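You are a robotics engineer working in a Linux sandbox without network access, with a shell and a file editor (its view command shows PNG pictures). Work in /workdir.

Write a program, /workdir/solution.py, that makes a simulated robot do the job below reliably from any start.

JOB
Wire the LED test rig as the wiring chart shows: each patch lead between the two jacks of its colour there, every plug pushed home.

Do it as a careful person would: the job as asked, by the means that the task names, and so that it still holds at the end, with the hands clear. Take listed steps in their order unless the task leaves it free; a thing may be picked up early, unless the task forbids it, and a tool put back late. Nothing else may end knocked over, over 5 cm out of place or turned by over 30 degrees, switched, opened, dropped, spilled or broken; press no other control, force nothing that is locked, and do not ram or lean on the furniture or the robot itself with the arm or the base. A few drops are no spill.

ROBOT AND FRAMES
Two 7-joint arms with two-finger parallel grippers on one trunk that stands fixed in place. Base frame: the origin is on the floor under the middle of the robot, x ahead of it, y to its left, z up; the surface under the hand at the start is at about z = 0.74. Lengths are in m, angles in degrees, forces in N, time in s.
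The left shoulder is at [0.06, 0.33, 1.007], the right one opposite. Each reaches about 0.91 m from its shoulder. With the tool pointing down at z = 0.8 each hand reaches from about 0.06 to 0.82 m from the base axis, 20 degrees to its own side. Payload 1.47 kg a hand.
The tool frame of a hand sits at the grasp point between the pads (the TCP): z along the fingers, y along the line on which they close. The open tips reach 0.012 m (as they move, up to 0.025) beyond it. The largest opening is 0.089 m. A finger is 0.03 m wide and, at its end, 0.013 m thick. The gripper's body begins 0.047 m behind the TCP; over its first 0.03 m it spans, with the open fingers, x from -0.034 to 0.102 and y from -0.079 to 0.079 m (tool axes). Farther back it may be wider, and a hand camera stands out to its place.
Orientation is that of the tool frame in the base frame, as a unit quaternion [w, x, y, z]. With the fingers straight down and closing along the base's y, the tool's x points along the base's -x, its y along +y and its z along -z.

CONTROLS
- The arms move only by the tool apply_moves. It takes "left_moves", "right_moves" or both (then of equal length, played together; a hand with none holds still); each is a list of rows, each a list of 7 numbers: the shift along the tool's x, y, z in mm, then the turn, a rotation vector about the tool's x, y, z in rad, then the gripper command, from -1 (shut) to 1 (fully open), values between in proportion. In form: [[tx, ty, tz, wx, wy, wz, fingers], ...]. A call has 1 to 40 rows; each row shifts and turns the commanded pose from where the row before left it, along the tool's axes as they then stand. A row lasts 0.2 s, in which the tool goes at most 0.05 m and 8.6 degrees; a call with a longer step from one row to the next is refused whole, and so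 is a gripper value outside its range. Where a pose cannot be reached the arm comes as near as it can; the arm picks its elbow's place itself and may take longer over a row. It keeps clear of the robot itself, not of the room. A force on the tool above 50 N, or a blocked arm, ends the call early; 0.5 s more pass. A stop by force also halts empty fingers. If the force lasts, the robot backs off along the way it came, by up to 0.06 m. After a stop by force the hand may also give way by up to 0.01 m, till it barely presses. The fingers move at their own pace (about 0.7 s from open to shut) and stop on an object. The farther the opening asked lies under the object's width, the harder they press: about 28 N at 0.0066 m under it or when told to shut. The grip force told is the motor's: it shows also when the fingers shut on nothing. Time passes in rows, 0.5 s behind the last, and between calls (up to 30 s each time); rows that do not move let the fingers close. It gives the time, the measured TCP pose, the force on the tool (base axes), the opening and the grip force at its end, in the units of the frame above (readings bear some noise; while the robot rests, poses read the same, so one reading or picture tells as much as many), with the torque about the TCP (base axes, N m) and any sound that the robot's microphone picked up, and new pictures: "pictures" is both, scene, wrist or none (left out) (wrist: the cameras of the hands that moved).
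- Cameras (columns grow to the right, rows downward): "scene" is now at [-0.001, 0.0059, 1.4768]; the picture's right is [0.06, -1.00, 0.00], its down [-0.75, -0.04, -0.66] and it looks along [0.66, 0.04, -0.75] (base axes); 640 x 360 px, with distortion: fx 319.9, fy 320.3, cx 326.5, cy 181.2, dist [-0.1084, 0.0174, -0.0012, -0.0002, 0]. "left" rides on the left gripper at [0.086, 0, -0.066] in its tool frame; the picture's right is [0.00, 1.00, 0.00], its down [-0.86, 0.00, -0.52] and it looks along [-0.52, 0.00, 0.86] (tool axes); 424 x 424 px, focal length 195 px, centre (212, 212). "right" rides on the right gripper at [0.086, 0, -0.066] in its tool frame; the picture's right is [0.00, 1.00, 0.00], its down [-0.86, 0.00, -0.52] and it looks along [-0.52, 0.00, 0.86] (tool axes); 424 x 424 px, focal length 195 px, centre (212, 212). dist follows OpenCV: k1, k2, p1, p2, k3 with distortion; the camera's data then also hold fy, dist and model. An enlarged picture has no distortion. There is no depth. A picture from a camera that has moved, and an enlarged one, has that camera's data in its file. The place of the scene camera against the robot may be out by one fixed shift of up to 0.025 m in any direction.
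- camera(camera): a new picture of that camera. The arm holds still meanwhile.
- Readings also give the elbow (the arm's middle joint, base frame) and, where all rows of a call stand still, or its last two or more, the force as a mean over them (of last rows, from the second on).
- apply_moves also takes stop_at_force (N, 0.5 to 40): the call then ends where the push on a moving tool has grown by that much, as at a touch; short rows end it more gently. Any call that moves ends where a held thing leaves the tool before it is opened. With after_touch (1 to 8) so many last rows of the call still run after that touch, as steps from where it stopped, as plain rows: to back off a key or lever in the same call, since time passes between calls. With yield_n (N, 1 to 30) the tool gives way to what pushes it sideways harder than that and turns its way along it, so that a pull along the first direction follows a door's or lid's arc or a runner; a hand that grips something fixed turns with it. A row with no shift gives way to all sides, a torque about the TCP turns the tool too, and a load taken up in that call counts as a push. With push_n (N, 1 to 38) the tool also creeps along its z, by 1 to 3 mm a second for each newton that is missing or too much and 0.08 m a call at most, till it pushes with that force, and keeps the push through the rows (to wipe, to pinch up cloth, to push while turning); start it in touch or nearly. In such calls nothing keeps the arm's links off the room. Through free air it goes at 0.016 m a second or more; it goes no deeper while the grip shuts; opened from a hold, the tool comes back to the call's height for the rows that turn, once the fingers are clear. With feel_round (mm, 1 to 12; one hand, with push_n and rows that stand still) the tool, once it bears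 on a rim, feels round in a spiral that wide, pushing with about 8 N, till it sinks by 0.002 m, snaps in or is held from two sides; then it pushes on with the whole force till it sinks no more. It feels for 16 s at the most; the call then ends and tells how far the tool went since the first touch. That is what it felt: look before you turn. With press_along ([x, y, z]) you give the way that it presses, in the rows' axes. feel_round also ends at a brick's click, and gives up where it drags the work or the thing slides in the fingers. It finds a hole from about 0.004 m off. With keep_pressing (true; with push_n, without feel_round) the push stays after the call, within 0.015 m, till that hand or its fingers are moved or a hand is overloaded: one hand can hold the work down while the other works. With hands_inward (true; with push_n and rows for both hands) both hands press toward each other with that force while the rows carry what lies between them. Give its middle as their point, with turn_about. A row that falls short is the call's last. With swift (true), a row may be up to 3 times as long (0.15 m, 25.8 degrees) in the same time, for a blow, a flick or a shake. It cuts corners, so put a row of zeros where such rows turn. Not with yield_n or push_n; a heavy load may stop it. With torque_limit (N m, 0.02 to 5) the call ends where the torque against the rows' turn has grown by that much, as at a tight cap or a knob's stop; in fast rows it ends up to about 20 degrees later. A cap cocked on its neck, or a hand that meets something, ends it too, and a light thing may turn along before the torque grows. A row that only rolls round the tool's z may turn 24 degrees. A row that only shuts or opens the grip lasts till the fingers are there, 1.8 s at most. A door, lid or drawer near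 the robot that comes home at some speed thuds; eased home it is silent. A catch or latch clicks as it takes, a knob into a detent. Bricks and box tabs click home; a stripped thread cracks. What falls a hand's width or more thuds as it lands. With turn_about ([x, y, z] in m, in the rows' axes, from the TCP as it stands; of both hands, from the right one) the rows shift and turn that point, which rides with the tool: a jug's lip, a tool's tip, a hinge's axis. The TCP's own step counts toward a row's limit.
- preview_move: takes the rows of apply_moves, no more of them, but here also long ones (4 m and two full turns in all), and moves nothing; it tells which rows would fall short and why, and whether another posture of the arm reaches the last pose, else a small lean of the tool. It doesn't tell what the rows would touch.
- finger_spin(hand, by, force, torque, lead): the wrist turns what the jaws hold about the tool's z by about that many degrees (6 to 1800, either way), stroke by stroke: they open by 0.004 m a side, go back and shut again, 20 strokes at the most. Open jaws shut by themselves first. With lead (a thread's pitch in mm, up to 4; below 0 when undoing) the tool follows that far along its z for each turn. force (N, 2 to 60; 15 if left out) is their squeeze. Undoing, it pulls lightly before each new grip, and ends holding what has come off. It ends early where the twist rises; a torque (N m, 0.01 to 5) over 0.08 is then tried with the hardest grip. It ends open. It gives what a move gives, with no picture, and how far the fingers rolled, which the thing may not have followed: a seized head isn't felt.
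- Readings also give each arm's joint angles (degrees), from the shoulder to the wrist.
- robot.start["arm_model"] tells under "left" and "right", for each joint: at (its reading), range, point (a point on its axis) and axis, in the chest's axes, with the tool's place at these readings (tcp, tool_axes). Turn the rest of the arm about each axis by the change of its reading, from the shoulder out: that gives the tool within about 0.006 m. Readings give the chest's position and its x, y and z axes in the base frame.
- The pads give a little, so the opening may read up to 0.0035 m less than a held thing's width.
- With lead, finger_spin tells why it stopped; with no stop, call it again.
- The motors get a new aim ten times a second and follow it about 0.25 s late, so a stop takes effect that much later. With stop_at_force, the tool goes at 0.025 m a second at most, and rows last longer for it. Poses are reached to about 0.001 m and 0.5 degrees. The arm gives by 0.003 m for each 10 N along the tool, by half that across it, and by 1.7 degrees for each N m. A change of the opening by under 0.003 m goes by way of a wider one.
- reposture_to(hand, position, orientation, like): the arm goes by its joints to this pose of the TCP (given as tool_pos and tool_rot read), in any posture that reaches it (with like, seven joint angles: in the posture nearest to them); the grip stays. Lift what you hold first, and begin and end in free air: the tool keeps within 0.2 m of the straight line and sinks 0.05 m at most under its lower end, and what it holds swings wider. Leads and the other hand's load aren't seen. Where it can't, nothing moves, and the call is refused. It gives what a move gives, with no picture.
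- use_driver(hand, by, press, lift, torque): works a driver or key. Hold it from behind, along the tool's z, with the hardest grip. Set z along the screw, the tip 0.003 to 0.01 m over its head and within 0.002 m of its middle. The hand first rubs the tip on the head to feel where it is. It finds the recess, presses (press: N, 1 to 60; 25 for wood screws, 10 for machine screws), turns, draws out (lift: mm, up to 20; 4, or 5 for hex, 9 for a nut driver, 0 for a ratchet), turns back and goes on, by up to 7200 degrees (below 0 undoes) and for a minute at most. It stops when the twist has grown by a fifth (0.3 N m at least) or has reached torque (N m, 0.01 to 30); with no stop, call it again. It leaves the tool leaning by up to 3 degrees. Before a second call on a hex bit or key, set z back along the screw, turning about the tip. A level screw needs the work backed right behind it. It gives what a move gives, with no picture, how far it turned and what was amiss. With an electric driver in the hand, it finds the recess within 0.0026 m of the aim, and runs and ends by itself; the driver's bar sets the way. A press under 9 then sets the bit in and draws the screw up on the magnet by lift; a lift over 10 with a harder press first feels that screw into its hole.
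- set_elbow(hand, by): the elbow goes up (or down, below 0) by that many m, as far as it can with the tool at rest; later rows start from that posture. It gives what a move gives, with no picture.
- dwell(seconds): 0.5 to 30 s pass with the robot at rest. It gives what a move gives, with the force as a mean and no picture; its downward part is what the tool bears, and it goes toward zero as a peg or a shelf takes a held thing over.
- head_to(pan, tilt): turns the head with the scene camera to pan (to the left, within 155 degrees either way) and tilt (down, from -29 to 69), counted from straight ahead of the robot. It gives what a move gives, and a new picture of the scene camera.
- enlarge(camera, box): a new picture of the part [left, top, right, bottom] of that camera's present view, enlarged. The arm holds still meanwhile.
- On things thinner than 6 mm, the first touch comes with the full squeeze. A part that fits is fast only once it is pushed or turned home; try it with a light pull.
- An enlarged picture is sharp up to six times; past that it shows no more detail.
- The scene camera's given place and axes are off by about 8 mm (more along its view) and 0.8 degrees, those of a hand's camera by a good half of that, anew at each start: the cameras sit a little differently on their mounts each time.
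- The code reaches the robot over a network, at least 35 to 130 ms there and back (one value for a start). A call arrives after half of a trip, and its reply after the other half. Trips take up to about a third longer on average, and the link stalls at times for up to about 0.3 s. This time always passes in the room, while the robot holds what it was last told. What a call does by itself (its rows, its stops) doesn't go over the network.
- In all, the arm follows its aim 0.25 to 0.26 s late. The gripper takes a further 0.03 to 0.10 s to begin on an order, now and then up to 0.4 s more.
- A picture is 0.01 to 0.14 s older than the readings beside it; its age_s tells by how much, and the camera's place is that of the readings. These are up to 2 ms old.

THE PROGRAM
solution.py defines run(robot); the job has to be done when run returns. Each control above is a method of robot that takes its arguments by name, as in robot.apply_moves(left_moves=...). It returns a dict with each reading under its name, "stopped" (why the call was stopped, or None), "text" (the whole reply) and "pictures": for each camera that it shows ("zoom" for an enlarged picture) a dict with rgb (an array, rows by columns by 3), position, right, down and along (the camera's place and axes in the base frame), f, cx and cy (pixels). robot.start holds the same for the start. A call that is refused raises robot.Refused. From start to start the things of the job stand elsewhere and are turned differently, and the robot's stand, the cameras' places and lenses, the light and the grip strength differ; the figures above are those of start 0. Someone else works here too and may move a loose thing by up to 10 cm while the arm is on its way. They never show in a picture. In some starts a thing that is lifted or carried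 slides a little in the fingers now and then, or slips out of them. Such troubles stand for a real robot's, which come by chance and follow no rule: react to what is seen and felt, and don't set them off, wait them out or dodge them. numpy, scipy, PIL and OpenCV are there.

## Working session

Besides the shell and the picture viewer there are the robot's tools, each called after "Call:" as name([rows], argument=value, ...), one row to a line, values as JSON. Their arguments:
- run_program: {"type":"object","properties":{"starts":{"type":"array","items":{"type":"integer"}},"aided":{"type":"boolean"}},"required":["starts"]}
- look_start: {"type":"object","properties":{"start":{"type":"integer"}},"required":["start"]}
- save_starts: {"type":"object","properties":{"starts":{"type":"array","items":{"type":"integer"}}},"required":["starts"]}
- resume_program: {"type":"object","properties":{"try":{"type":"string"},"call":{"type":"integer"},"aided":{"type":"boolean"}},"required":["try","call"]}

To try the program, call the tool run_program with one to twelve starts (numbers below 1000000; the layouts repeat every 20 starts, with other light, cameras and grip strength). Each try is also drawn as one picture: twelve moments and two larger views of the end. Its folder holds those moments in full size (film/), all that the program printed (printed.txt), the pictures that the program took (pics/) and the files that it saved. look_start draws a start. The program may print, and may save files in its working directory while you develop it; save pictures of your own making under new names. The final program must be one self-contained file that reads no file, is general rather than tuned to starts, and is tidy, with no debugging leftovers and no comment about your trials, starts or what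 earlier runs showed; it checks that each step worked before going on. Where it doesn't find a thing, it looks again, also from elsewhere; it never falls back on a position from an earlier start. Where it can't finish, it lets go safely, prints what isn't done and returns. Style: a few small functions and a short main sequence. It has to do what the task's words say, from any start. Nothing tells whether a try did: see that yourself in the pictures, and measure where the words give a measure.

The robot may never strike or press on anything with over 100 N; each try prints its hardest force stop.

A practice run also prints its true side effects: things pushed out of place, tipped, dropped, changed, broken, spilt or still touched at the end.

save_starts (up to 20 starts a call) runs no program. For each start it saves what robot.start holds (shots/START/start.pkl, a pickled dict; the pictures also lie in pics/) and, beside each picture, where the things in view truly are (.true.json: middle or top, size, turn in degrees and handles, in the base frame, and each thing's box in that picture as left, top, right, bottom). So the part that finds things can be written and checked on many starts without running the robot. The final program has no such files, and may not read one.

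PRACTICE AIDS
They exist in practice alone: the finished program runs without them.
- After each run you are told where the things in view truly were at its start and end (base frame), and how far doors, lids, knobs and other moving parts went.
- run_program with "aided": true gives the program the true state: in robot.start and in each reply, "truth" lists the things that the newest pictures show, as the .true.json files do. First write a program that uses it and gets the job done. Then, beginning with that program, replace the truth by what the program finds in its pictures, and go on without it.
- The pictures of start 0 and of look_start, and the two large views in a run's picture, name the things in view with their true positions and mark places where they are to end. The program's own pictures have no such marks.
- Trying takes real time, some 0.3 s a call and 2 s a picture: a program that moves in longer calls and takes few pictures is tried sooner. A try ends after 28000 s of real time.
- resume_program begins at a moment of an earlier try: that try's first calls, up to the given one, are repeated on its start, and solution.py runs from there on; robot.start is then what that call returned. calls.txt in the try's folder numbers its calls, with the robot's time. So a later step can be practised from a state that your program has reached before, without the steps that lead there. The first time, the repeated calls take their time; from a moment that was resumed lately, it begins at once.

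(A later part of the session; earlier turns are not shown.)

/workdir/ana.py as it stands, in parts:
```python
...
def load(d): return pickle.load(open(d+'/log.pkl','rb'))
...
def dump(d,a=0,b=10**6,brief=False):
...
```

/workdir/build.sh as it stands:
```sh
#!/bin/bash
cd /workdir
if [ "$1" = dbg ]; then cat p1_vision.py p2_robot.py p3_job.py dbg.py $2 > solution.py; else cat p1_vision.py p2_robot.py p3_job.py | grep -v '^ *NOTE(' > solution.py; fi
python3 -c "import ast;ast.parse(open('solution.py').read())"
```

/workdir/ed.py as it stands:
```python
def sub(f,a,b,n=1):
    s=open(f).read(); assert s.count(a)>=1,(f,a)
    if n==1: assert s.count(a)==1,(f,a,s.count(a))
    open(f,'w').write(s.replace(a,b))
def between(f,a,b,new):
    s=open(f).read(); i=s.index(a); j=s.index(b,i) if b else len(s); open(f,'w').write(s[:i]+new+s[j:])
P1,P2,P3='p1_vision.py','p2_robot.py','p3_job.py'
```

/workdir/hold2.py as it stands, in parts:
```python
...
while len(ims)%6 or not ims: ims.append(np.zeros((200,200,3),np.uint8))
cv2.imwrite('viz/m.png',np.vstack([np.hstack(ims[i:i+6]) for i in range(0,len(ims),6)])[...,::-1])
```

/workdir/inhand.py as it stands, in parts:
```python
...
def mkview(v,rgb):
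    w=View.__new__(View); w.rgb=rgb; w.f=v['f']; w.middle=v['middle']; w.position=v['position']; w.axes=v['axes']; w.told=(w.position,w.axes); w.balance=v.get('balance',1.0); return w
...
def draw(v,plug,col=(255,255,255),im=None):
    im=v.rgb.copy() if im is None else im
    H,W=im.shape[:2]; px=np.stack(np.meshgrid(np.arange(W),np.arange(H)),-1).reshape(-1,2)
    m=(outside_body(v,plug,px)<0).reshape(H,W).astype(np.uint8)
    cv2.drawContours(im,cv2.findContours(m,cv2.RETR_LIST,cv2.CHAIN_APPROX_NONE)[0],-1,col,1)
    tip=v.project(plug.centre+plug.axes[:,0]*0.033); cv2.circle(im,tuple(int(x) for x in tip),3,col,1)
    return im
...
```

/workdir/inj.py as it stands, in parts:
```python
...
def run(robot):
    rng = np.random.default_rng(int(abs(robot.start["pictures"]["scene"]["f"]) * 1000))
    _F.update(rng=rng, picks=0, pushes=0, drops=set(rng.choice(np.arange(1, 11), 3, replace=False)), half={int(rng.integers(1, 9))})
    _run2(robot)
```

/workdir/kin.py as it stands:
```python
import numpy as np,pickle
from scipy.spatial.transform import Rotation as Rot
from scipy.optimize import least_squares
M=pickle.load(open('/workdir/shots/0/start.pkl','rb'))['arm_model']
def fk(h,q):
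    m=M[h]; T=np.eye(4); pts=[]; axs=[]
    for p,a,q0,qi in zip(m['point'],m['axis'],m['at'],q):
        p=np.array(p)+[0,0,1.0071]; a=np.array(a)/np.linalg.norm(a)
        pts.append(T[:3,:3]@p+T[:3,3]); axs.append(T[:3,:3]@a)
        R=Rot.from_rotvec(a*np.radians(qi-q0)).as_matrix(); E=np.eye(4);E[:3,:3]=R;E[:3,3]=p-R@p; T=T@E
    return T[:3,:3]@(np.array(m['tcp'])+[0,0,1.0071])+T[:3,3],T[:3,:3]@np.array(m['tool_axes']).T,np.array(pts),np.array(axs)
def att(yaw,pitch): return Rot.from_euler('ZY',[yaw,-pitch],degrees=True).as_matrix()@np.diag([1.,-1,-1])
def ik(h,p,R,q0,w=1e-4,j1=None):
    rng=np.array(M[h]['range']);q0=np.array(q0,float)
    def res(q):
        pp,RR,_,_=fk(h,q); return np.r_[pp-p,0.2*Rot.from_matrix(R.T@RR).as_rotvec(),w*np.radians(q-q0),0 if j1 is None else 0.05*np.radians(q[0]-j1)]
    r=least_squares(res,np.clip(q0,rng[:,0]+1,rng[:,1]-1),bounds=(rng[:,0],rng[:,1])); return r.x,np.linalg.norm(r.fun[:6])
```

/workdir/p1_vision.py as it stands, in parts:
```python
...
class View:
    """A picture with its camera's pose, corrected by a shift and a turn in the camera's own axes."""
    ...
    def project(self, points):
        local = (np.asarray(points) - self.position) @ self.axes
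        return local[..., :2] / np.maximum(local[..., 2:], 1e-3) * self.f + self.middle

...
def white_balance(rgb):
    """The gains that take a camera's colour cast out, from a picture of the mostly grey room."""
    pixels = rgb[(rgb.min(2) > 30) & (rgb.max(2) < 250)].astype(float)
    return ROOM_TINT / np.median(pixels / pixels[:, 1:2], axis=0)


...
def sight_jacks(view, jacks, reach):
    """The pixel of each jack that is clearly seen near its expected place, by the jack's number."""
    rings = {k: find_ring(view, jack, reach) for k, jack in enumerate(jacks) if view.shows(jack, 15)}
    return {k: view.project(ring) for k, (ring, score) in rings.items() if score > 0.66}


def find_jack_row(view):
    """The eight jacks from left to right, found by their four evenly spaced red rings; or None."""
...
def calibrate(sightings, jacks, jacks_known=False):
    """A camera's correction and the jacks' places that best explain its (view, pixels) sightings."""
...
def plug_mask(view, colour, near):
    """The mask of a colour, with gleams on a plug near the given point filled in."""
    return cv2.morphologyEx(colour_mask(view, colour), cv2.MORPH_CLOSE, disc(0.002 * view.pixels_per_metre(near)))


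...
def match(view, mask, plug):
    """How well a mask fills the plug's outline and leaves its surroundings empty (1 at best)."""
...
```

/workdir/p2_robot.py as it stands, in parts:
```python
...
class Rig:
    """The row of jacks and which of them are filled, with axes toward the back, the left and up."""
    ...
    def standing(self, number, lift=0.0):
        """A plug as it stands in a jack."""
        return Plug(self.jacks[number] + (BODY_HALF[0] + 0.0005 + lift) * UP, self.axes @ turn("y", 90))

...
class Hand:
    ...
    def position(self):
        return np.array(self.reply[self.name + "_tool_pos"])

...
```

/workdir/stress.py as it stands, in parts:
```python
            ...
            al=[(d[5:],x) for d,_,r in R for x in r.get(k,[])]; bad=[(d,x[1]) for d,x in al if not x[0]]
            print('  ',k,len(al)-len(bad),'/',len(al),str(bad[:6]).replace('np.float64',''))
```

```bash
cd /workdir && python3 rep.py runs/019_start12 runs/019_start14 runs/019_start15 | cut -c1-220
```

```text
== runs/019_start12 down [4, 1, 2, -1, 1, 2, 0, 0, 1, 1, 1, -1, -1, 0] tip [-18, -19, -18, -17, -18, -18, -18]
   166 ('blue', 3) inject ('drop', 13, 19)
   166 ('blue', 3) setback the blue plug slipped in the fingers
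   168 r ('blue', 3) right hand out of reach, approached as far as the arm can: row 4 (row 4: the arm would meet the robot's body; short by 0.019 m and
   173 ('blue', 1) event ('left', 0, -25.0, 0.022, array([-0.2,  0.2, -0. ]), array([-0.2,  0.2, -0. ]))
   217 ('blue', 1) inject ('drop', 1, 6)
   223 ('blue', 1) setback the blue plug slipped in the fingers
   226 l ('blue', 1) left hand out of reach, approached as far as the arm can: row 6 (row 6: the arm would meet the robot's body; short by 0.035 m and 
   272 ('yellow', 6) inject ('half', 6)
   277 ('yellow', 6) home ('yellow', 6, 0.93, 6)
   280 ('yellow', 6) home ('yellow', 6, 0.82, 8)
   283 ('yellow', 6) home ('yellow', 6, 0.85, 10)
   286 ('yellow', 6) home ('yellow', 6, 0.82, 6)
   289 ('yellow', 6) home ('yellow', 6, 0.62, 6)
   289 ('yellow', 6) event ('doubt', [6])
   292 r ('yellow', 6) SLID [-6.4  0.6  4.1] tilt 1 F [-0.4, 0.5, 0.7] z 0.829
   296 r ('yellow', 6) right hand out of reach, approached as far as the arm can: row 5 (row 5: the arm would meet the robot's body; short by 0.015 m and
   313 ('blue', 3) inject ('drop', 10, 16)
   313 ('blue', 3) setback the blue plug slipped in the fingers
   345 ('blue', 1) event ('right', 0, 25.0, 0.004, array([-0.1,  0.2, -0. ]), array([-0.1,  0.2, -0. ]))
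   348 r ('blue', 1) right hand out of reach, approached as far as the arm can: row 5 (row 5: the arm is stretched; short by 0.002 m and 3.0 degrees)
   355 r ('blue', 1) right hand out of reach, approached as far as the arm can: row 17 (row 17: the arm is stretched; short by 0.002 m and 5.0 degrees)
   358 r ('blue', 1) right hand out of reach, approached as far as the arm can: row 1 (row 1: the arm is stretched; short by 0.018 m and 0.0 degrees)
   359 r ('blue', 1) right hand out of reach, approached as far as the arm can: row 2 (row 2: the arm is stretched; short by 0.022 m and 0.0 degrees)
== runs/019_start14 down [1, 3, 0, 0, 0, 1, 0, 1, 1, 0, 1, 0, -1, 1] tip [-18, -19, -18, -18, -15, -17, -18]
   144 ('red', 0) inject ('drop', 0, 6)
   148 ('red', 0) setback the red plug slipped in the fingers
   151 l ('red', 0) left hand out of reach, approached as far as the arm can: row 6 (row 6: the arm would meet the robot's body; short by 0.006 m and 
   155 ('red', 0) event ('left', 0, 0, -0.002, array([0. , 0.2, 0. ]), array([-0.1,  0.2, -0. ]))
   158 l ('red', 0) left hand out of reach, approached as far as the arm can: row 5 (row 5: the arm is stretched; short by 0.005 m and 7.0 degrees)
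   167 ('red', 0) inject ('drop', 3, 15)
   184 ('red', 0) event ('left', 0, 0, 0.009, array([-0. ,  0.2, -0. ]), array([-0.1,  0.2, -0. ]))
   199 l ('red', 0) STOP 7: the force on the tool passed its limit at 73 N (the readings are from after the stop); the commanded pose is now the measu
   199 l ('red', 0) force [12.3, -17.4, -9.8]
   200 l ('red', 0) stopped: the force on the tool passed its limit at 56 N (the readings are from after the stop); the commanded pose is now the meas
   200 l ('red', 0) force [16.9, -24.5, -13.4]
   201 ('red', 0) home ('red', 4, 0.51, -2)
   201 ('red', 0) home ('green', 2, 0.69, 0)
   202 l ('red', 0) heard: thud
   204 ('red', 0) home ('red', 4, 0.69, -4)
   232 ('blue', 3) home ('red', 4, 0.79, 6)
   235 ('blue', 3) home ('red', 4, 0.63, -2)
   249 ('blue', 1) event ('left', 0, -25.0, 0.015, array([-0.2,  0.2, -0. ]), array([-0.2,  0.2, -0. ]))
   266 ('blue', 1) home ('red', 4, 0.8, 8)
   269 ('blue', 1) home ('red', 4, 0.67, -4)
   287 ('blue', 1) inject ('drop', 4, 18)
   287 ('blue', 1) setback the blue plug slipped in the fingers
   290 l ('blue', 1) left hand out of reach, approached as far as the arm can: row 7 (row 7: the arm would meet the robot's body; short by 0.006 m and 
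   292 ('blue', 1) home ('red', 4, 0.8, 6)
   295 ('blue', 1) home ('red', 4, 0.63, -4)
   353 ('blue', 1) home ('red', 4, 0.8, 6)
   356 ('blue', 1) home ('red', 4, 0.63, -2)
   376 ('yellow', 5) inject ('half', 5)
   381 ('yellow', 5) home ('red', 4, 0.81, 6)
   381 ('yellow', 5) home ('yellow', 5, 0.93, 6)
   384 ('yellow', 5) home ('red', 4, 0.63, 8)
   384 ('yellow', 5) home ('yellow', 5, 0.87, 6)
   387 ('yellow', 5) home ('yellow', 5, 0.81, 6)
   390 ('yellow', 5) home ('yellow', 5, 0.84, 6)
   393 ('yellow', 5) home ('yellow', 5, 0.89, 8)
   393 ('yellow', 5) event ('doubt', [5])
   396 r ('yellow', 5) SLID [-4.4  0.2  1.2] tilt 1 F [0.2, 2.1, 0.2] z 0.826
   402 ('yellow', 5) home ('red', 4, 0.8, 6)
   405 ('yellow', 5) home ('red', 4, 0.62, 14)
   432 ('yellow', 6) home ('red', 4, 0.82, 6)
== runs/019_start15 down [3, 2, 3, 1, 4, -1, 0, 0, 0, 1, 0, 0, 0, 0] tip [-17, -18, -18, -18, -18, -18, -19]
   58 ('green', 2) inject ('drop', 8, 18)
   58 ('green', 2) setback the green plug slipped in the fingers
   61 l ('green', 2) left hand out of reach, approached as far as the arm can: row 7 (row 7: the arm would meet the robot's body; short by 0.021 m and 
   64 ('green', 2) event ('left', 0, 25.0, -0.002, array([-0. ,  0.2, -0. ]), array([-0.1,  0.1, -0. ]))
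   225 ('red', 4) inject ('half', 4)
   306 ('blue', 1) home ('red', 4, 0.79, 10)
   347 ('yellow', 6) inject ('drop', 4, 15)
   347 ('yellow', 6) setback the yellow plug slipped in the fingers
   349 r ('yellow', 6) right hand out of reach, approached as far as the arm can: row 5 (row 5: the arm would meet the robot's body; short by 0.015 m and
   350 r ('yellow', 6) right hand out of reach, approached as far as the arm can: row 2 (row 2: the arm would meet the robot's body; short by 0.026 m and
   375 r ('yellow', 6) right hand out of reach, approached as far as the arm can: row 7 (row 7: the arm would meet the robot's body; short by 0.018 m and
   377 ('yellow', 6) home ('green', 7, 0.65, 4)
```

View /workdir/runs/019_start14/film.png

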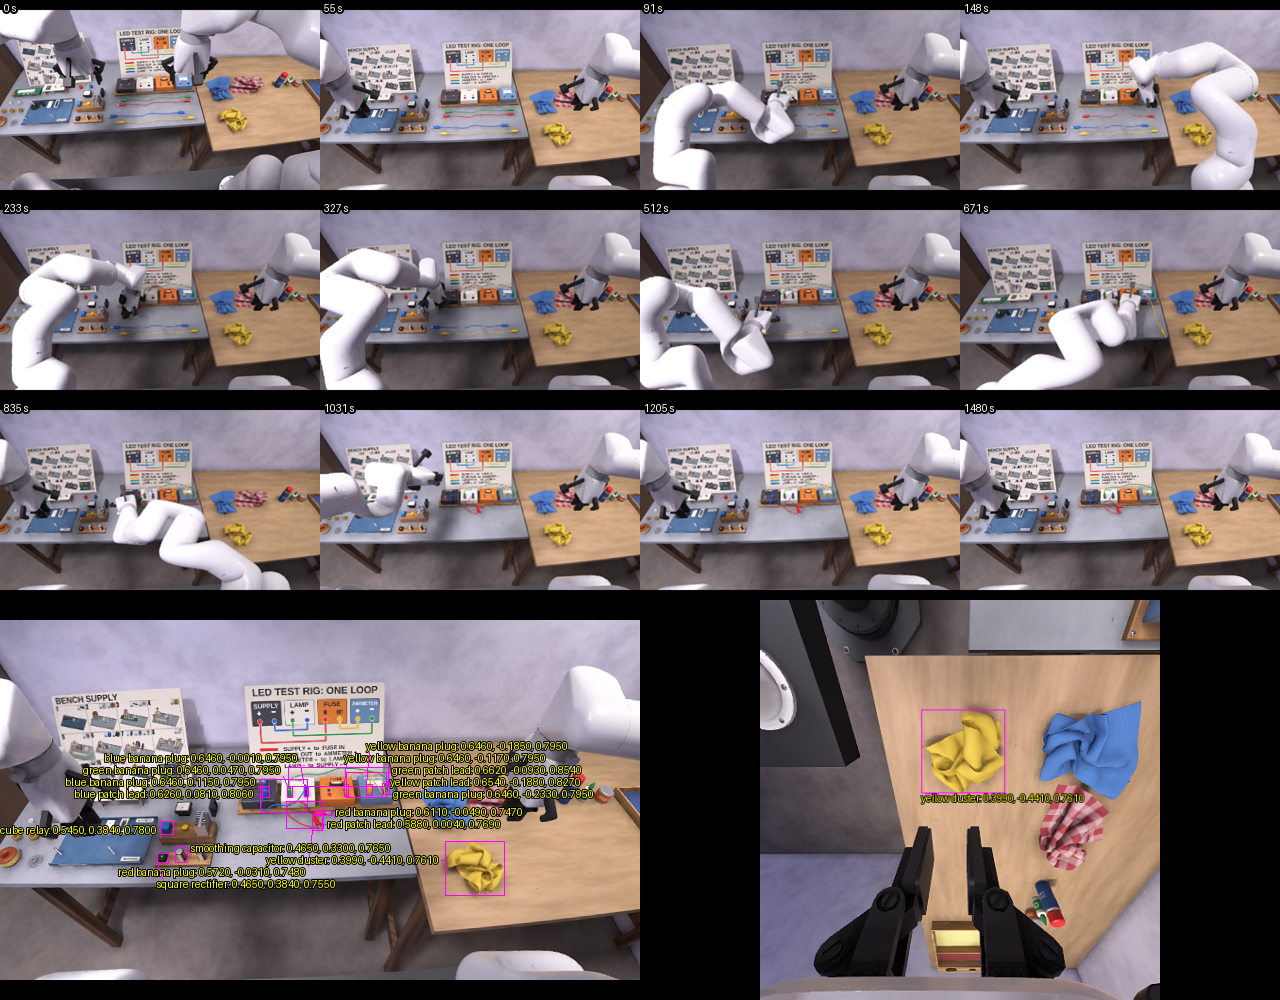

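```bash
cd /workdir && python3 ana.py runs/019_start14 184 204 | cut -c1-200; python3 rep.py runs/019_start14 >/dev/null; python3 ana.py runs/019_start14 433 600 b | grep -v "touch$" | cut -c1-170 | head -50; cat > pic.py <<'E'
# pic.py RUN n1 n2 ... : montage of the pictures returned by calls n (or the next one with a picture)
import sys,cv2,numpy as np
from ana import load
L=load(sys.argv[1]); n=0; P={}
for e in L:
    if e[0] in('note','start','refused'): continue
    n+=1
    if e[2].get('pictures'): P[n]=list(e[2]['pictures'].values())[0]['rgb']
want=sys.argv[2:]; ims=[]
for w in want:
    ks=[k for k in P if int(w.split('-')[0])<=k<=int(w.split('-')[1])] if '-' in w else [min(k for k in P if k>=int(w))]
    for k in ks:
        im=P[k]; im=cv2.resize(im,(im.shape[1]*330//im.shape[0],330),interpolation=cv2.INTER_AREA); im=np.ascontiguousarray(im); cv2.putText(im,str(k),(2,14),0,0.5,(255,255,0),1); ims.append(im)
rows=[[]]
for im in ims:
    if sum(i.shape[1] for i in rows[-1])+im.shape[1]>1400 and rows[-1]: rows.append([])
    rows[-1].append(im)
W=max(sum(i.shape[1] for i in r) for r in rows)
cv2.imwrite('viz/m.png',np.vstack([np.pad(np.hstack(r),((0,0),(0,W-sum(i.shape[1] for i in r)),(0,0))) for r in rows])[...,::-1])
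E
python3 pic.py runs/019_start14 184-201
```

```text
   # 184 event ('left', 0, 0, 0.009, array([-0. ,  0.2, -0. ]), array([-0.1,  0.2, -0. ]))
185 app l 15  t319 [597 197 854] F [-1  0  0] w22.2 [  5  18   9 117  -1  36 -12] wz1084
187 app l 25  t325 [597 195 825] F [0 0 0] w22.2 [ 19  18  -5 126  44  18 114] wz1036
   # 188 examined [0.75, 0.74]
   # 188 examined [0.94, 0.8]
189 app l 6  t327 [599 192 799] F [-1  0  1] w22.2 [ 33  30 -21 108  15  44 145] wz1046
190 app l 3  t328 [598 193 798] F [1 0 0] w22.2 [ 33  30 -20 107  15  45 145] wz1046
191 app l 7  stop_=5 t330 [599 192 780] F [-1  0 -1] w22.2 [ 32  33 -20 107  16  43 145] wz1027
   # 191 down [ 0.5 -0.3 -0.5]
192 app l 3  t331 [599 192 780] F [0 0 0] w13.2 [ 32  33 -20 107  16  43 145] wz1027
193 app l 5  t333 [600 193 831] F [ 0 -1  1] w13.2 [ 34  27 -22 106  13  49 146] wz1078
194 app l 9  t335 [600 191 856] F [1 1 0] w13.2 [ 34  25 -23 104  11  53 148] wz1103
195 app l 37  t343 [546 155 791] F [ 0 -1  0] w13.2 [  8  24  12 118  -7  39 -65] wz1038
196 app l 11  stop_=3 t345 [546 154 780] F [0 0 0] w13.2 [  8  25  12 117  -8  38 -64] wz1028 STOP 6: touch
197 app l 3  t351 [545 154 780] F [0 0 1] w21.9 [  8  25  12 118  -8  38 -64] wz1027
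198 app l 7  t353 [547 153 870] F [1 0 0] w21.9 [  7  16  14 114  -5  51 -67] wz1118
199 app l 10  t356 [522 163 963] F [ 12 -17 -10] w21.9 [  5   2  14 116   0  59 -71] wz1205 STOP 7: the force on the tool passed its limit at 73 N (the readings are from after the stop); the commanded
200 rep l 0  t357 [522 168 966] F [ 17 -24 -13] w22.5 [  5   0  14 118   0  57 -71] wz1206 stopped: the force on the tool passed its limit at 56 N (the readings are from after the stop); the commanded
   # 201 home ('red', 4, 0.51, -2)
   # 201 home ('green', 2, 0.69, 0)
202 app l 12  t360 [ 547  167 1036] F [ 0 -1  0] w21.9 [  9 -16   8 139  76  21 -89] wz1181 heard: thud
204 rep l 0  t363 [ 379  421 1020] F [ 0  0 -1] w21.9 [  -6  -29   -8  135   -4   74 -102] wz1266
   # 204 home ('red', 4, 0.69, -4)
   # 435 home ('red', 4, 0.63, -2)
   # 439 job ('red', 0)
441 app r 23  t805 [575 125 947] F [1 0 0] w21.9 right hand out of reach, approached as far as the arm can: row 18 (row 18: the arm is stretched; short by 0.019 m and 2.0
   # 446 examined [0.97, 0.95]
   # 449 down [-0.  -0.6  0.8]
   # 453 refit (array([-0.4,  0. , 24.9]), 72.7)
   # 459 dab [ 0.3 -0.2 -1.1]
   # 461 dab [ 2.   0.2 -0.9]
   # 463 dab [-2.  -0.6 -1. ]
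   # 467 dab [-0.3  1.6 -1.1]
   # 470 dab [ 0.8 -1.6 -1.3]
   # 475 dab [ 3.6 -0.2 -1.1]
   # 479 dab [-4.2  0.1 -1.5]
   # 482 refit (array([-0.3, -0. , 25. ]), 73.2)
   # 488 dab [ 0.7 -0.3 -0.9]
   # 490 dab [ 2.1  0.6 -1.2]
   # 495 dab [-1.5  0.5 -1. ]
   # 497 dab [ 0.8  1.1 -1. ]
   # 502 dab [ 1.5 -1.3 -1.1]
   # 506 dab [ 3.4 -0.2 -1. ]
   # 509 dab [-5.2 -0.8 -2.9]
   # 513 setback the red plug did not go in
514 app r 3  t944 [548 132 777] F [0 0 1] w22.2 heard: pop
516 app r 13  t949 [ 466 -164  990] F [ 0 -1  0] w22.2 heard: thud
   # 518 home ('red', 4, 0.29, -4)
   # 518 home ('green', 7, 0.58, 4)
   # 521 home ('red', 4, 0.36, -4)
   # 524 home ('red', 4, 0.52, -4)
   # 527 home ('red', 4, 0.44, -4)
   # 530 home ('red', 4, 0.55, -4)
   # 530 event ('doubt', [4])
   # 538 home ('green', 7, 0.58, 4)
   # 554 setback no loose plug was found
   # 555 home ('green', 7, 0.6, 0)
   # 571 setback no loose plug was found
   # 572 home ('green', 7, 0.58, 0)
   # 588 setback no loose plug was found
   # 589 home ('green', 7, 0.58, 0)
```

View /workdir/viz/m.png

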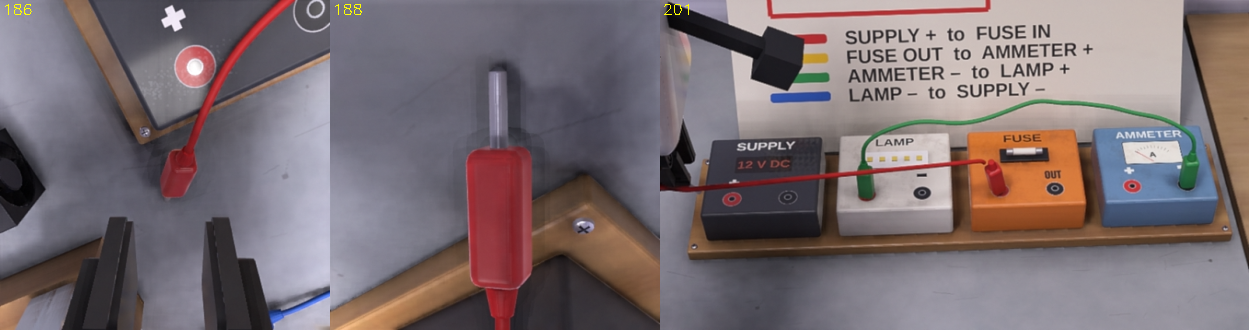

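```bash
cd /workdir && python3 pic.py runs/019_start14 435-452 481 518 555 && python3 - <<'E'
from ana import *
L=load('runs/019_start14'); n=0
for e in L:
    if e[0] in('note','start','refused'): continue
    n+=1
    if n in(435,449,453,459,467,510,511,512,513,514,518):
        print(n,e[0],np.round(np.array(e[2]['right_tool_pos'])*1000),e[2]['right_ft_force'],[(np.round(np.array(t['centre'])*1000).astype(int).tolist(),t['tilt']) for t in e[2]['truth'] if t['name']=='red banana plug'])
E
```

```text
435 reposture_to [ 380. -420. 1020.] [-0.3, 0.7, 0.0] [([586, 139, 746], 90), ([646, -68, 801], 1)]
449 apply_moves [570. 149. 771.] [0.2, -0.2, -0.2] [([586, 139, 746], 90), ([646, -68, 801], 1)]Traceback (most recent call last):
  File "<stdin>", line 7, in <module>
KeyError: 'right_tool_pos'
```

View /workdir/viz/m.png

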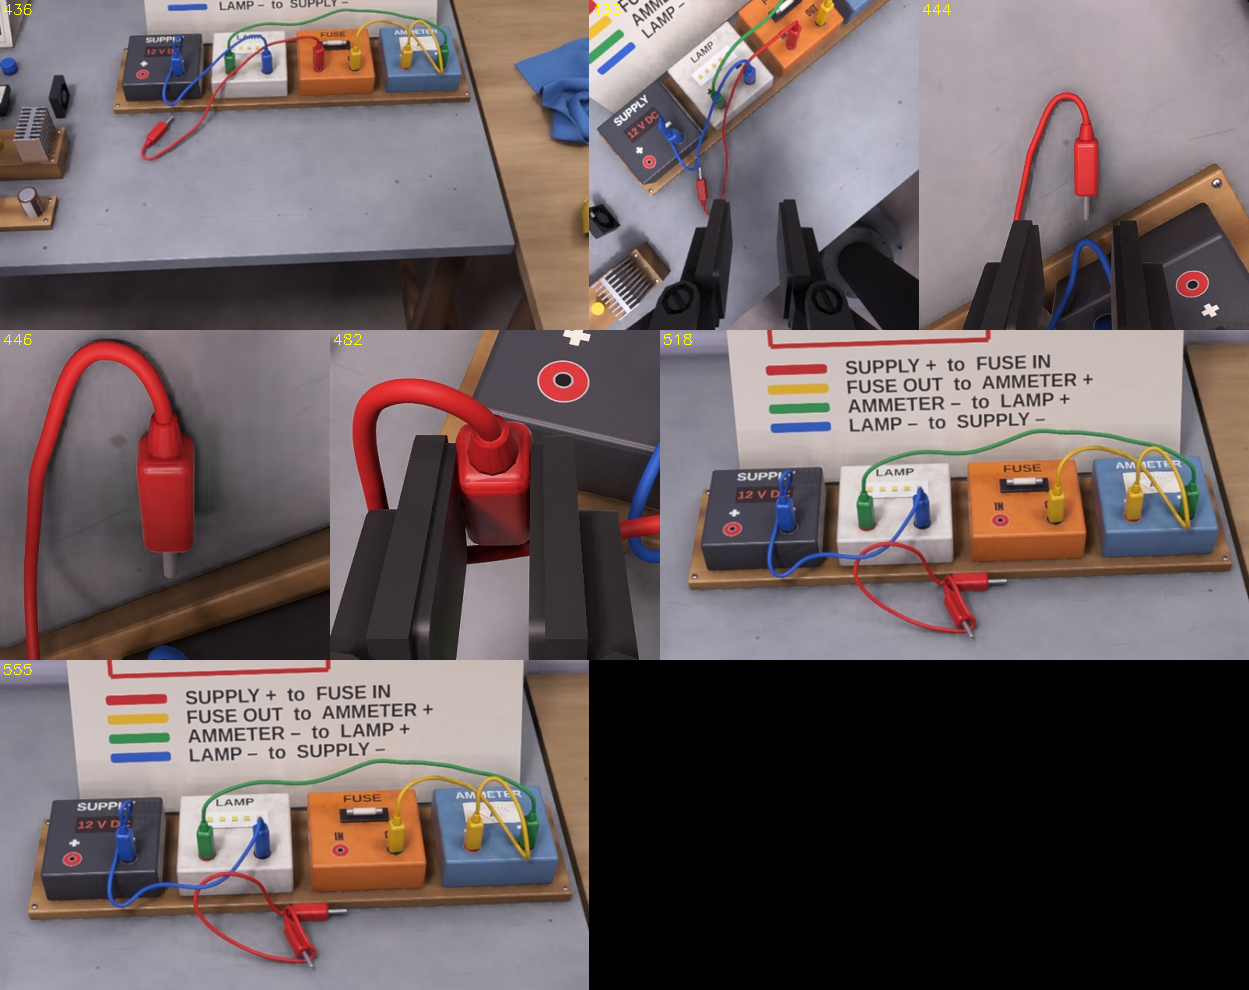

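```bash
cd /workdir
cat > home2.py <<'E'
from inhand import *
import glob,pickle
np.set_printoptions(precision=2,suppress=True,linewidth=200)
W={0:'red',4:'red',5:'yellow',6:'yellow',2:'green',7:'green',1:'blue',3:'blue'}
rows=[]
for d in sorted(glob.glob('runs/014*')+glob.glob('runs/019*')):
    L=load(d); le=[e[2] for e in L if e[0]=='note' and e[1]=='learned']; rig=Rig((le[0]['jacks']+le[-1]['jacks'])/2)
    bal={c:white_balance(L[0][2]['pictures'][c]['rgb']) for c in('scene','left','right')}; fix={e['info'][0]:e['fix'] for e in le}
    sc=[e[2] for e in L if e[0]=='enlarge' and e[1]['camera']=='scene']; b=View(sc[1]['pictures']['zoom'],np.zeros(6),bal['scene']); r=find_jack_row(b)
    fix['scene']=calibrate([(b,sight_jacks(b,r,0.012))],rig.jacks,True)[0]
    for e in L:
        if e[0]!='enlarge': continue
        cam=e[1]['camera']; box=e[1]['box']
        if cam=='scene' and (e[2] in [] or box[3]-box[1]>90): continue
        if cam!='scene' and box[2]-box[0]<240: continue
        v=View(e[2]['pictures']['zoom'],fix[cam],bal[cam])
        if cam!='scene' and v.position[2]<1.0: continue
        for t in e[2]['truth']:
            if 'plug' not in t['name'] or t['tilt']>5: continue
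            n=int(np.argmin(np.linalg.norm((rig.jacks-t['centre'])[:,:2],axis=1)))
            if np.linalg.norm((rig.jacks[n]-t['centre'])[:2])>0.003: continue
            mask=plug_mask(v,W[n],rig.jacks[n]); ls=np.arange(-0.005,0.016,0.001); s=np.array([match(v,mask,rig.standing(n,l)) for l in ls])
            rows.append((d[5:],cam,n,round((t['centre'][2]-0.795)*1000),s.max(),ls[s.argmax()]*1000))
pickle.dump(rows,open('viz/home.pkl','wb'))
for cam in('scene','left','right'):
  for n in range(8):
    a=np.array([(r[4],r[5]-r[3]) for r in rows if r[1]==cam and r[2]==n])
    if len(a): g=a[a[:,0]>0.75]; print(cam,n,len(a),'score',np.percentile(a[:,0],[0,20,50]),'clear',len(g),'err',np.percentile(g[:,1],[0,10,50,90,100]) if len(g) else '')
E
python3 home2.py
```

```text
scene 0 34 score [0.88 0.91 0.92] clear 34 err [-2. -2. -1.  0.  1.]
scene 1 35 score [0.79 0.8  0.82] clear 35 err [-1. -1.  0.  0.  1.]
scene 2 77 score [0.69 0.89 0.91] clear 74 err [-1.  0.  1.  2.  2.]
scene 3 44 score [0.89 0.9  0.94] clear 44 err [-2. -1. -1.  0.  0.]
scene 4 49 score [0.79 0.82 0.89] clear 49 err [-8. -7. -2. -0.  2.]
scene 5 36 score [0.87 0.89 0.94] clear 36 err [-1. -1.  0.  1.  2.]
scene 6 28 score [0.85 0.93 0.94] clear 28 err [0. 0. 1. 2. 2.]
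scene 7 73 score [0.52 0.59 0.95] clear 53 err [-1. -1.  0.  1.  3.]
left 0 5 score [0.   0.51 0.8 ] clear 3 err [2.  2.4 4.  7.2 8. ]
left 1 55 score [0.38 0.62 0.8 ] clear 32 err [-2.  -1.   2.5  5.   7. ]
left 2 71 score [0.32 0.72 0.75] clear 38 err [ 0.   1.   4.  10.3 13. ]
left 3 63 score [0.27 0.74 0.77] clear 45 err [-2.  0.  3.  5.  7.]
left 4 24 score [0.62 0.64 0.72] clear 10 err [-6.  -4.2 -0.5  3.4  7. ]
left 5 55 score [0.73 0.79 0.85] clear 54 err [ 1.   2.   4.   6.7 10. ]
left 6 51 score [0.   0.   0.74] clear 21 err [1. 4. 5. 5. 6.]
left 7 71 score [0.   0.   0.58] clear 20 err [-3.  -1.1  0.   1.   4. ]
right 0 3 score [0.   0.25 0.63] clear 0 err 
right 1 34 score [0.   0.   0.78] clear 19 err [-1.   0.6  2.   4.   5. ]
right 2 41 score [0.61 0.77 0.8 ] clear 36 err [ 1.  2.  3.  7. 10.]
right 3 37 score [0.73 0.85 0.86] clear 36 err [-4. -2.  0.  2.  3.]
right 4 9 score [0.62 0.7  0.73] clear 4 err [-4.  -2.8  0.5  1.   1. ]
right 5 36 score [0.79 0.83 0.86] clear 36 err [-4.  -0.   2.   4.5  5. ]
right 6 34 score [0.25 0.53 0.83] clear 19 err [-2.   0.8  3.   5.   5. ]
right 7 41 score [0.   0.   0.54] clear 9 err [-5.  -3.4  0.   1.   1. ]
```

```bash
cd /workdir && sed -i 's/s=np.array(\[match(v,mask,rig.standing(n,l)) for l in ls\])/up=mask[:max(1,int(v.project(rig.standing(n,-0.003).centre)[1]))]; s=np.array([match(v,up,rig.standing(n,l)) for l in ls])/; s/for cam in(.scene.,.left.,.right.):/for cam in("scene",):/; s/if cam!=.scene. and v.position.*/if cam!="scene": continue/' home2.py && python3 home2.py
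```

```text
scene 0 34 score [0.88 0.9  0.91] clear 34 err [-1.  0.  1.  2.  3.]
scene 1 35 score [0.83 0.85 0.87] clear 35 err [-1. -1.  0.  2.  3.]
scene 2 77 score [0.54 0.92 0.93] clear 76 err [-4. -3. -1. -1.  1.]
scene 3 44 score [0.92 0.94 0.96] clear 44 err [-3. -3. -2. -1.  0.]
scene 4 49 score [0.83 0.84 0.89] clear 49 err [-2. -0.  3.  5.  7.]
scene 5 36 score [0.84 0.89 0.92] clear 36 err [-3. -2. -1.  1.  3.]
scene 6 28 score [0.77 0.91 0.92] clear 28 err [-2. -2.  0.  1.  1.]
scene 7 73 score [0.57 0.66 0.94] clear 55 err [-3. -2.  0.  1.  2.]
```

```bash
cd /workdir && cat > t2.py <<'E'
from inhand import *
W={0:'red',4:'red',5:'yellow',6:'yellow',2:'green',7:'green',1:'blue',3:'blue'}
out=[]
for d in ('runs/014_start9','runs/019_start15'):
    L=load(d); le=[e[2] for e in L if e[0]=='note' and e[1]=='learned']; rig=Rig((le[0]['jacks']+le[-1]['jacks'])/2)
    bal=white_balance(L[0][2]['pictures']['scene']['rgb'])
    sc=[e[2] for e in L if e[0]=='enlarge' and e[1]['camera']=='scene']; b=View(sc[1]['pictures']['zoom'],np.zeros(6),bal); r=find_jack_row(b)
    fix=calibrate([(b,sight_jacks(b,r,0.012))],rig.jacks,True)[0]
    v=View(sc[-1]['pictures']['zoom'],fix,bal); ims=[]
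    for n in range(8):
        p=rig.standing(n); x,y=v.project(p.centre); k=5; x0,y0=int(x)-17,int(y)-28
        w=mkview(dict(f=v.f*k,middle=(v.middle-(x0,y0)+0.5)*k-0.5,position=v.position,axes=v.axes),cv2.resize(v.rgb[y0:y0+56,x0:x0+34],None,fx=k,fy=k,interpolation=cv2.INTER_CUBIC))
        im=draw(w,p); m=cv2.resize(plug_mask(v,W[n],p.centre)[y0:y0+56,x0:x0+34],None,fx=k,fy=k,interpolation=cv2.INTER_NEAREST)
        cv2.drawContours(im,cv2.findContours(m,1,1)[0],-1,(0,0,0),1); ims.append(im)
    out.append(np.hstack(ims))
cv2.imwrite('viz/m.png',np.vstack(out)[...,::-1])
E
python3 t2.py
```

```text
(no output)
```

View /workdir/viz/m.png

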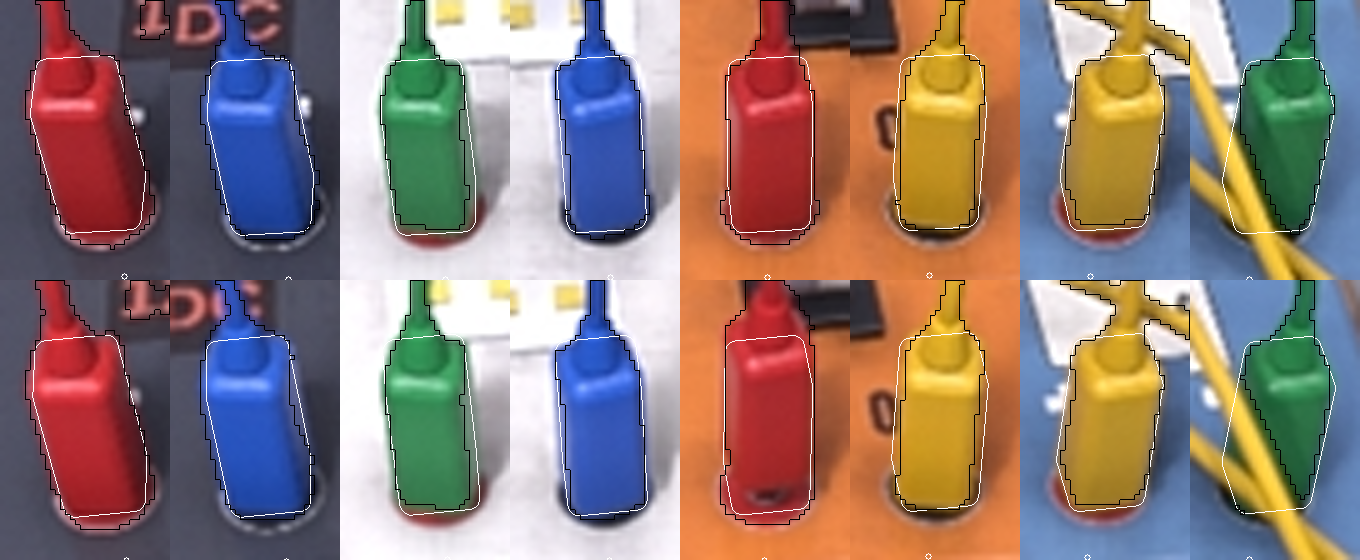

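```bash
cd /workdir && sed -i 's/match(v,up,rig/match(v,mask,rig/; s/ls\[s.argmax()\]\*1000))/ls[s>s.max()-0.025].max()*1000))/' home2.py && python3 home2.py && python3 -c "
import pickle
print([(r[0],r[2],r[3],round(r[4],2),round(r[5])) for r in pickle.load(open('viz/home.pkl','rb')) if r[3]>0])" | sed 's/np.float64//g; s/019_start//g'
```

```text
scene 0 34 score [0.88 0.91 0.92] clear 34 err [-1. -1.  0.  1.  4.]
scene 1 35 score [0.79 0.8  0.82] clear 35 err [0. 0. 0. 1. 2.]
scene 2 77 score [0.69 0.89 0.91] clear 74 err [0. 1. 2. 3. 6.]
scene 3 44 score [0.89 0.9  0.94] clear 44 err [0. 0. 1. 1. 2.]
scene 4 49 score [0.79 0.82 0.89] clear 49 err [-4. -2. -0.  5.  6.]
scene 5 36 score [0.87 0.89 0.94] clear 36 err [1. 1. 2. 2. 2.]
scene 6 28 score [0.85 0.93 0.94] clear 28 err [1.  1.  1.5 3.  4. ]
scene 7 73 score [0.52 0.59 0.95] clear 53 err [0.  0.2 1.  1.  4. ]
[('12', 6, 6, (0.94), 9), ('14', 4, 6, (0.79), 12), ('14', 4, 6, (0.81), 10), ('14', 4, 6, (0.8), 12), ('14', 4, 6, (0.8), 11), ('14', 4, 6, (0.81), 6), ('14', 5, 6, (0.93), 7), ('14', 4, 6, (0.8), 12), ('14', 4, 6, (0.82), 6), ('15', 4, 5, (0.81), 11), ('15', 4, 5, (0.83), 2), ('15', 4, 5, (0.83), 10), ('15', 4, 5, (0.81), 10), ('15', 4, 5, (0.82), 2), ('15', 4, 5, (0.83), 2), ('15', 4, 5, (0.82), 1)]
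```

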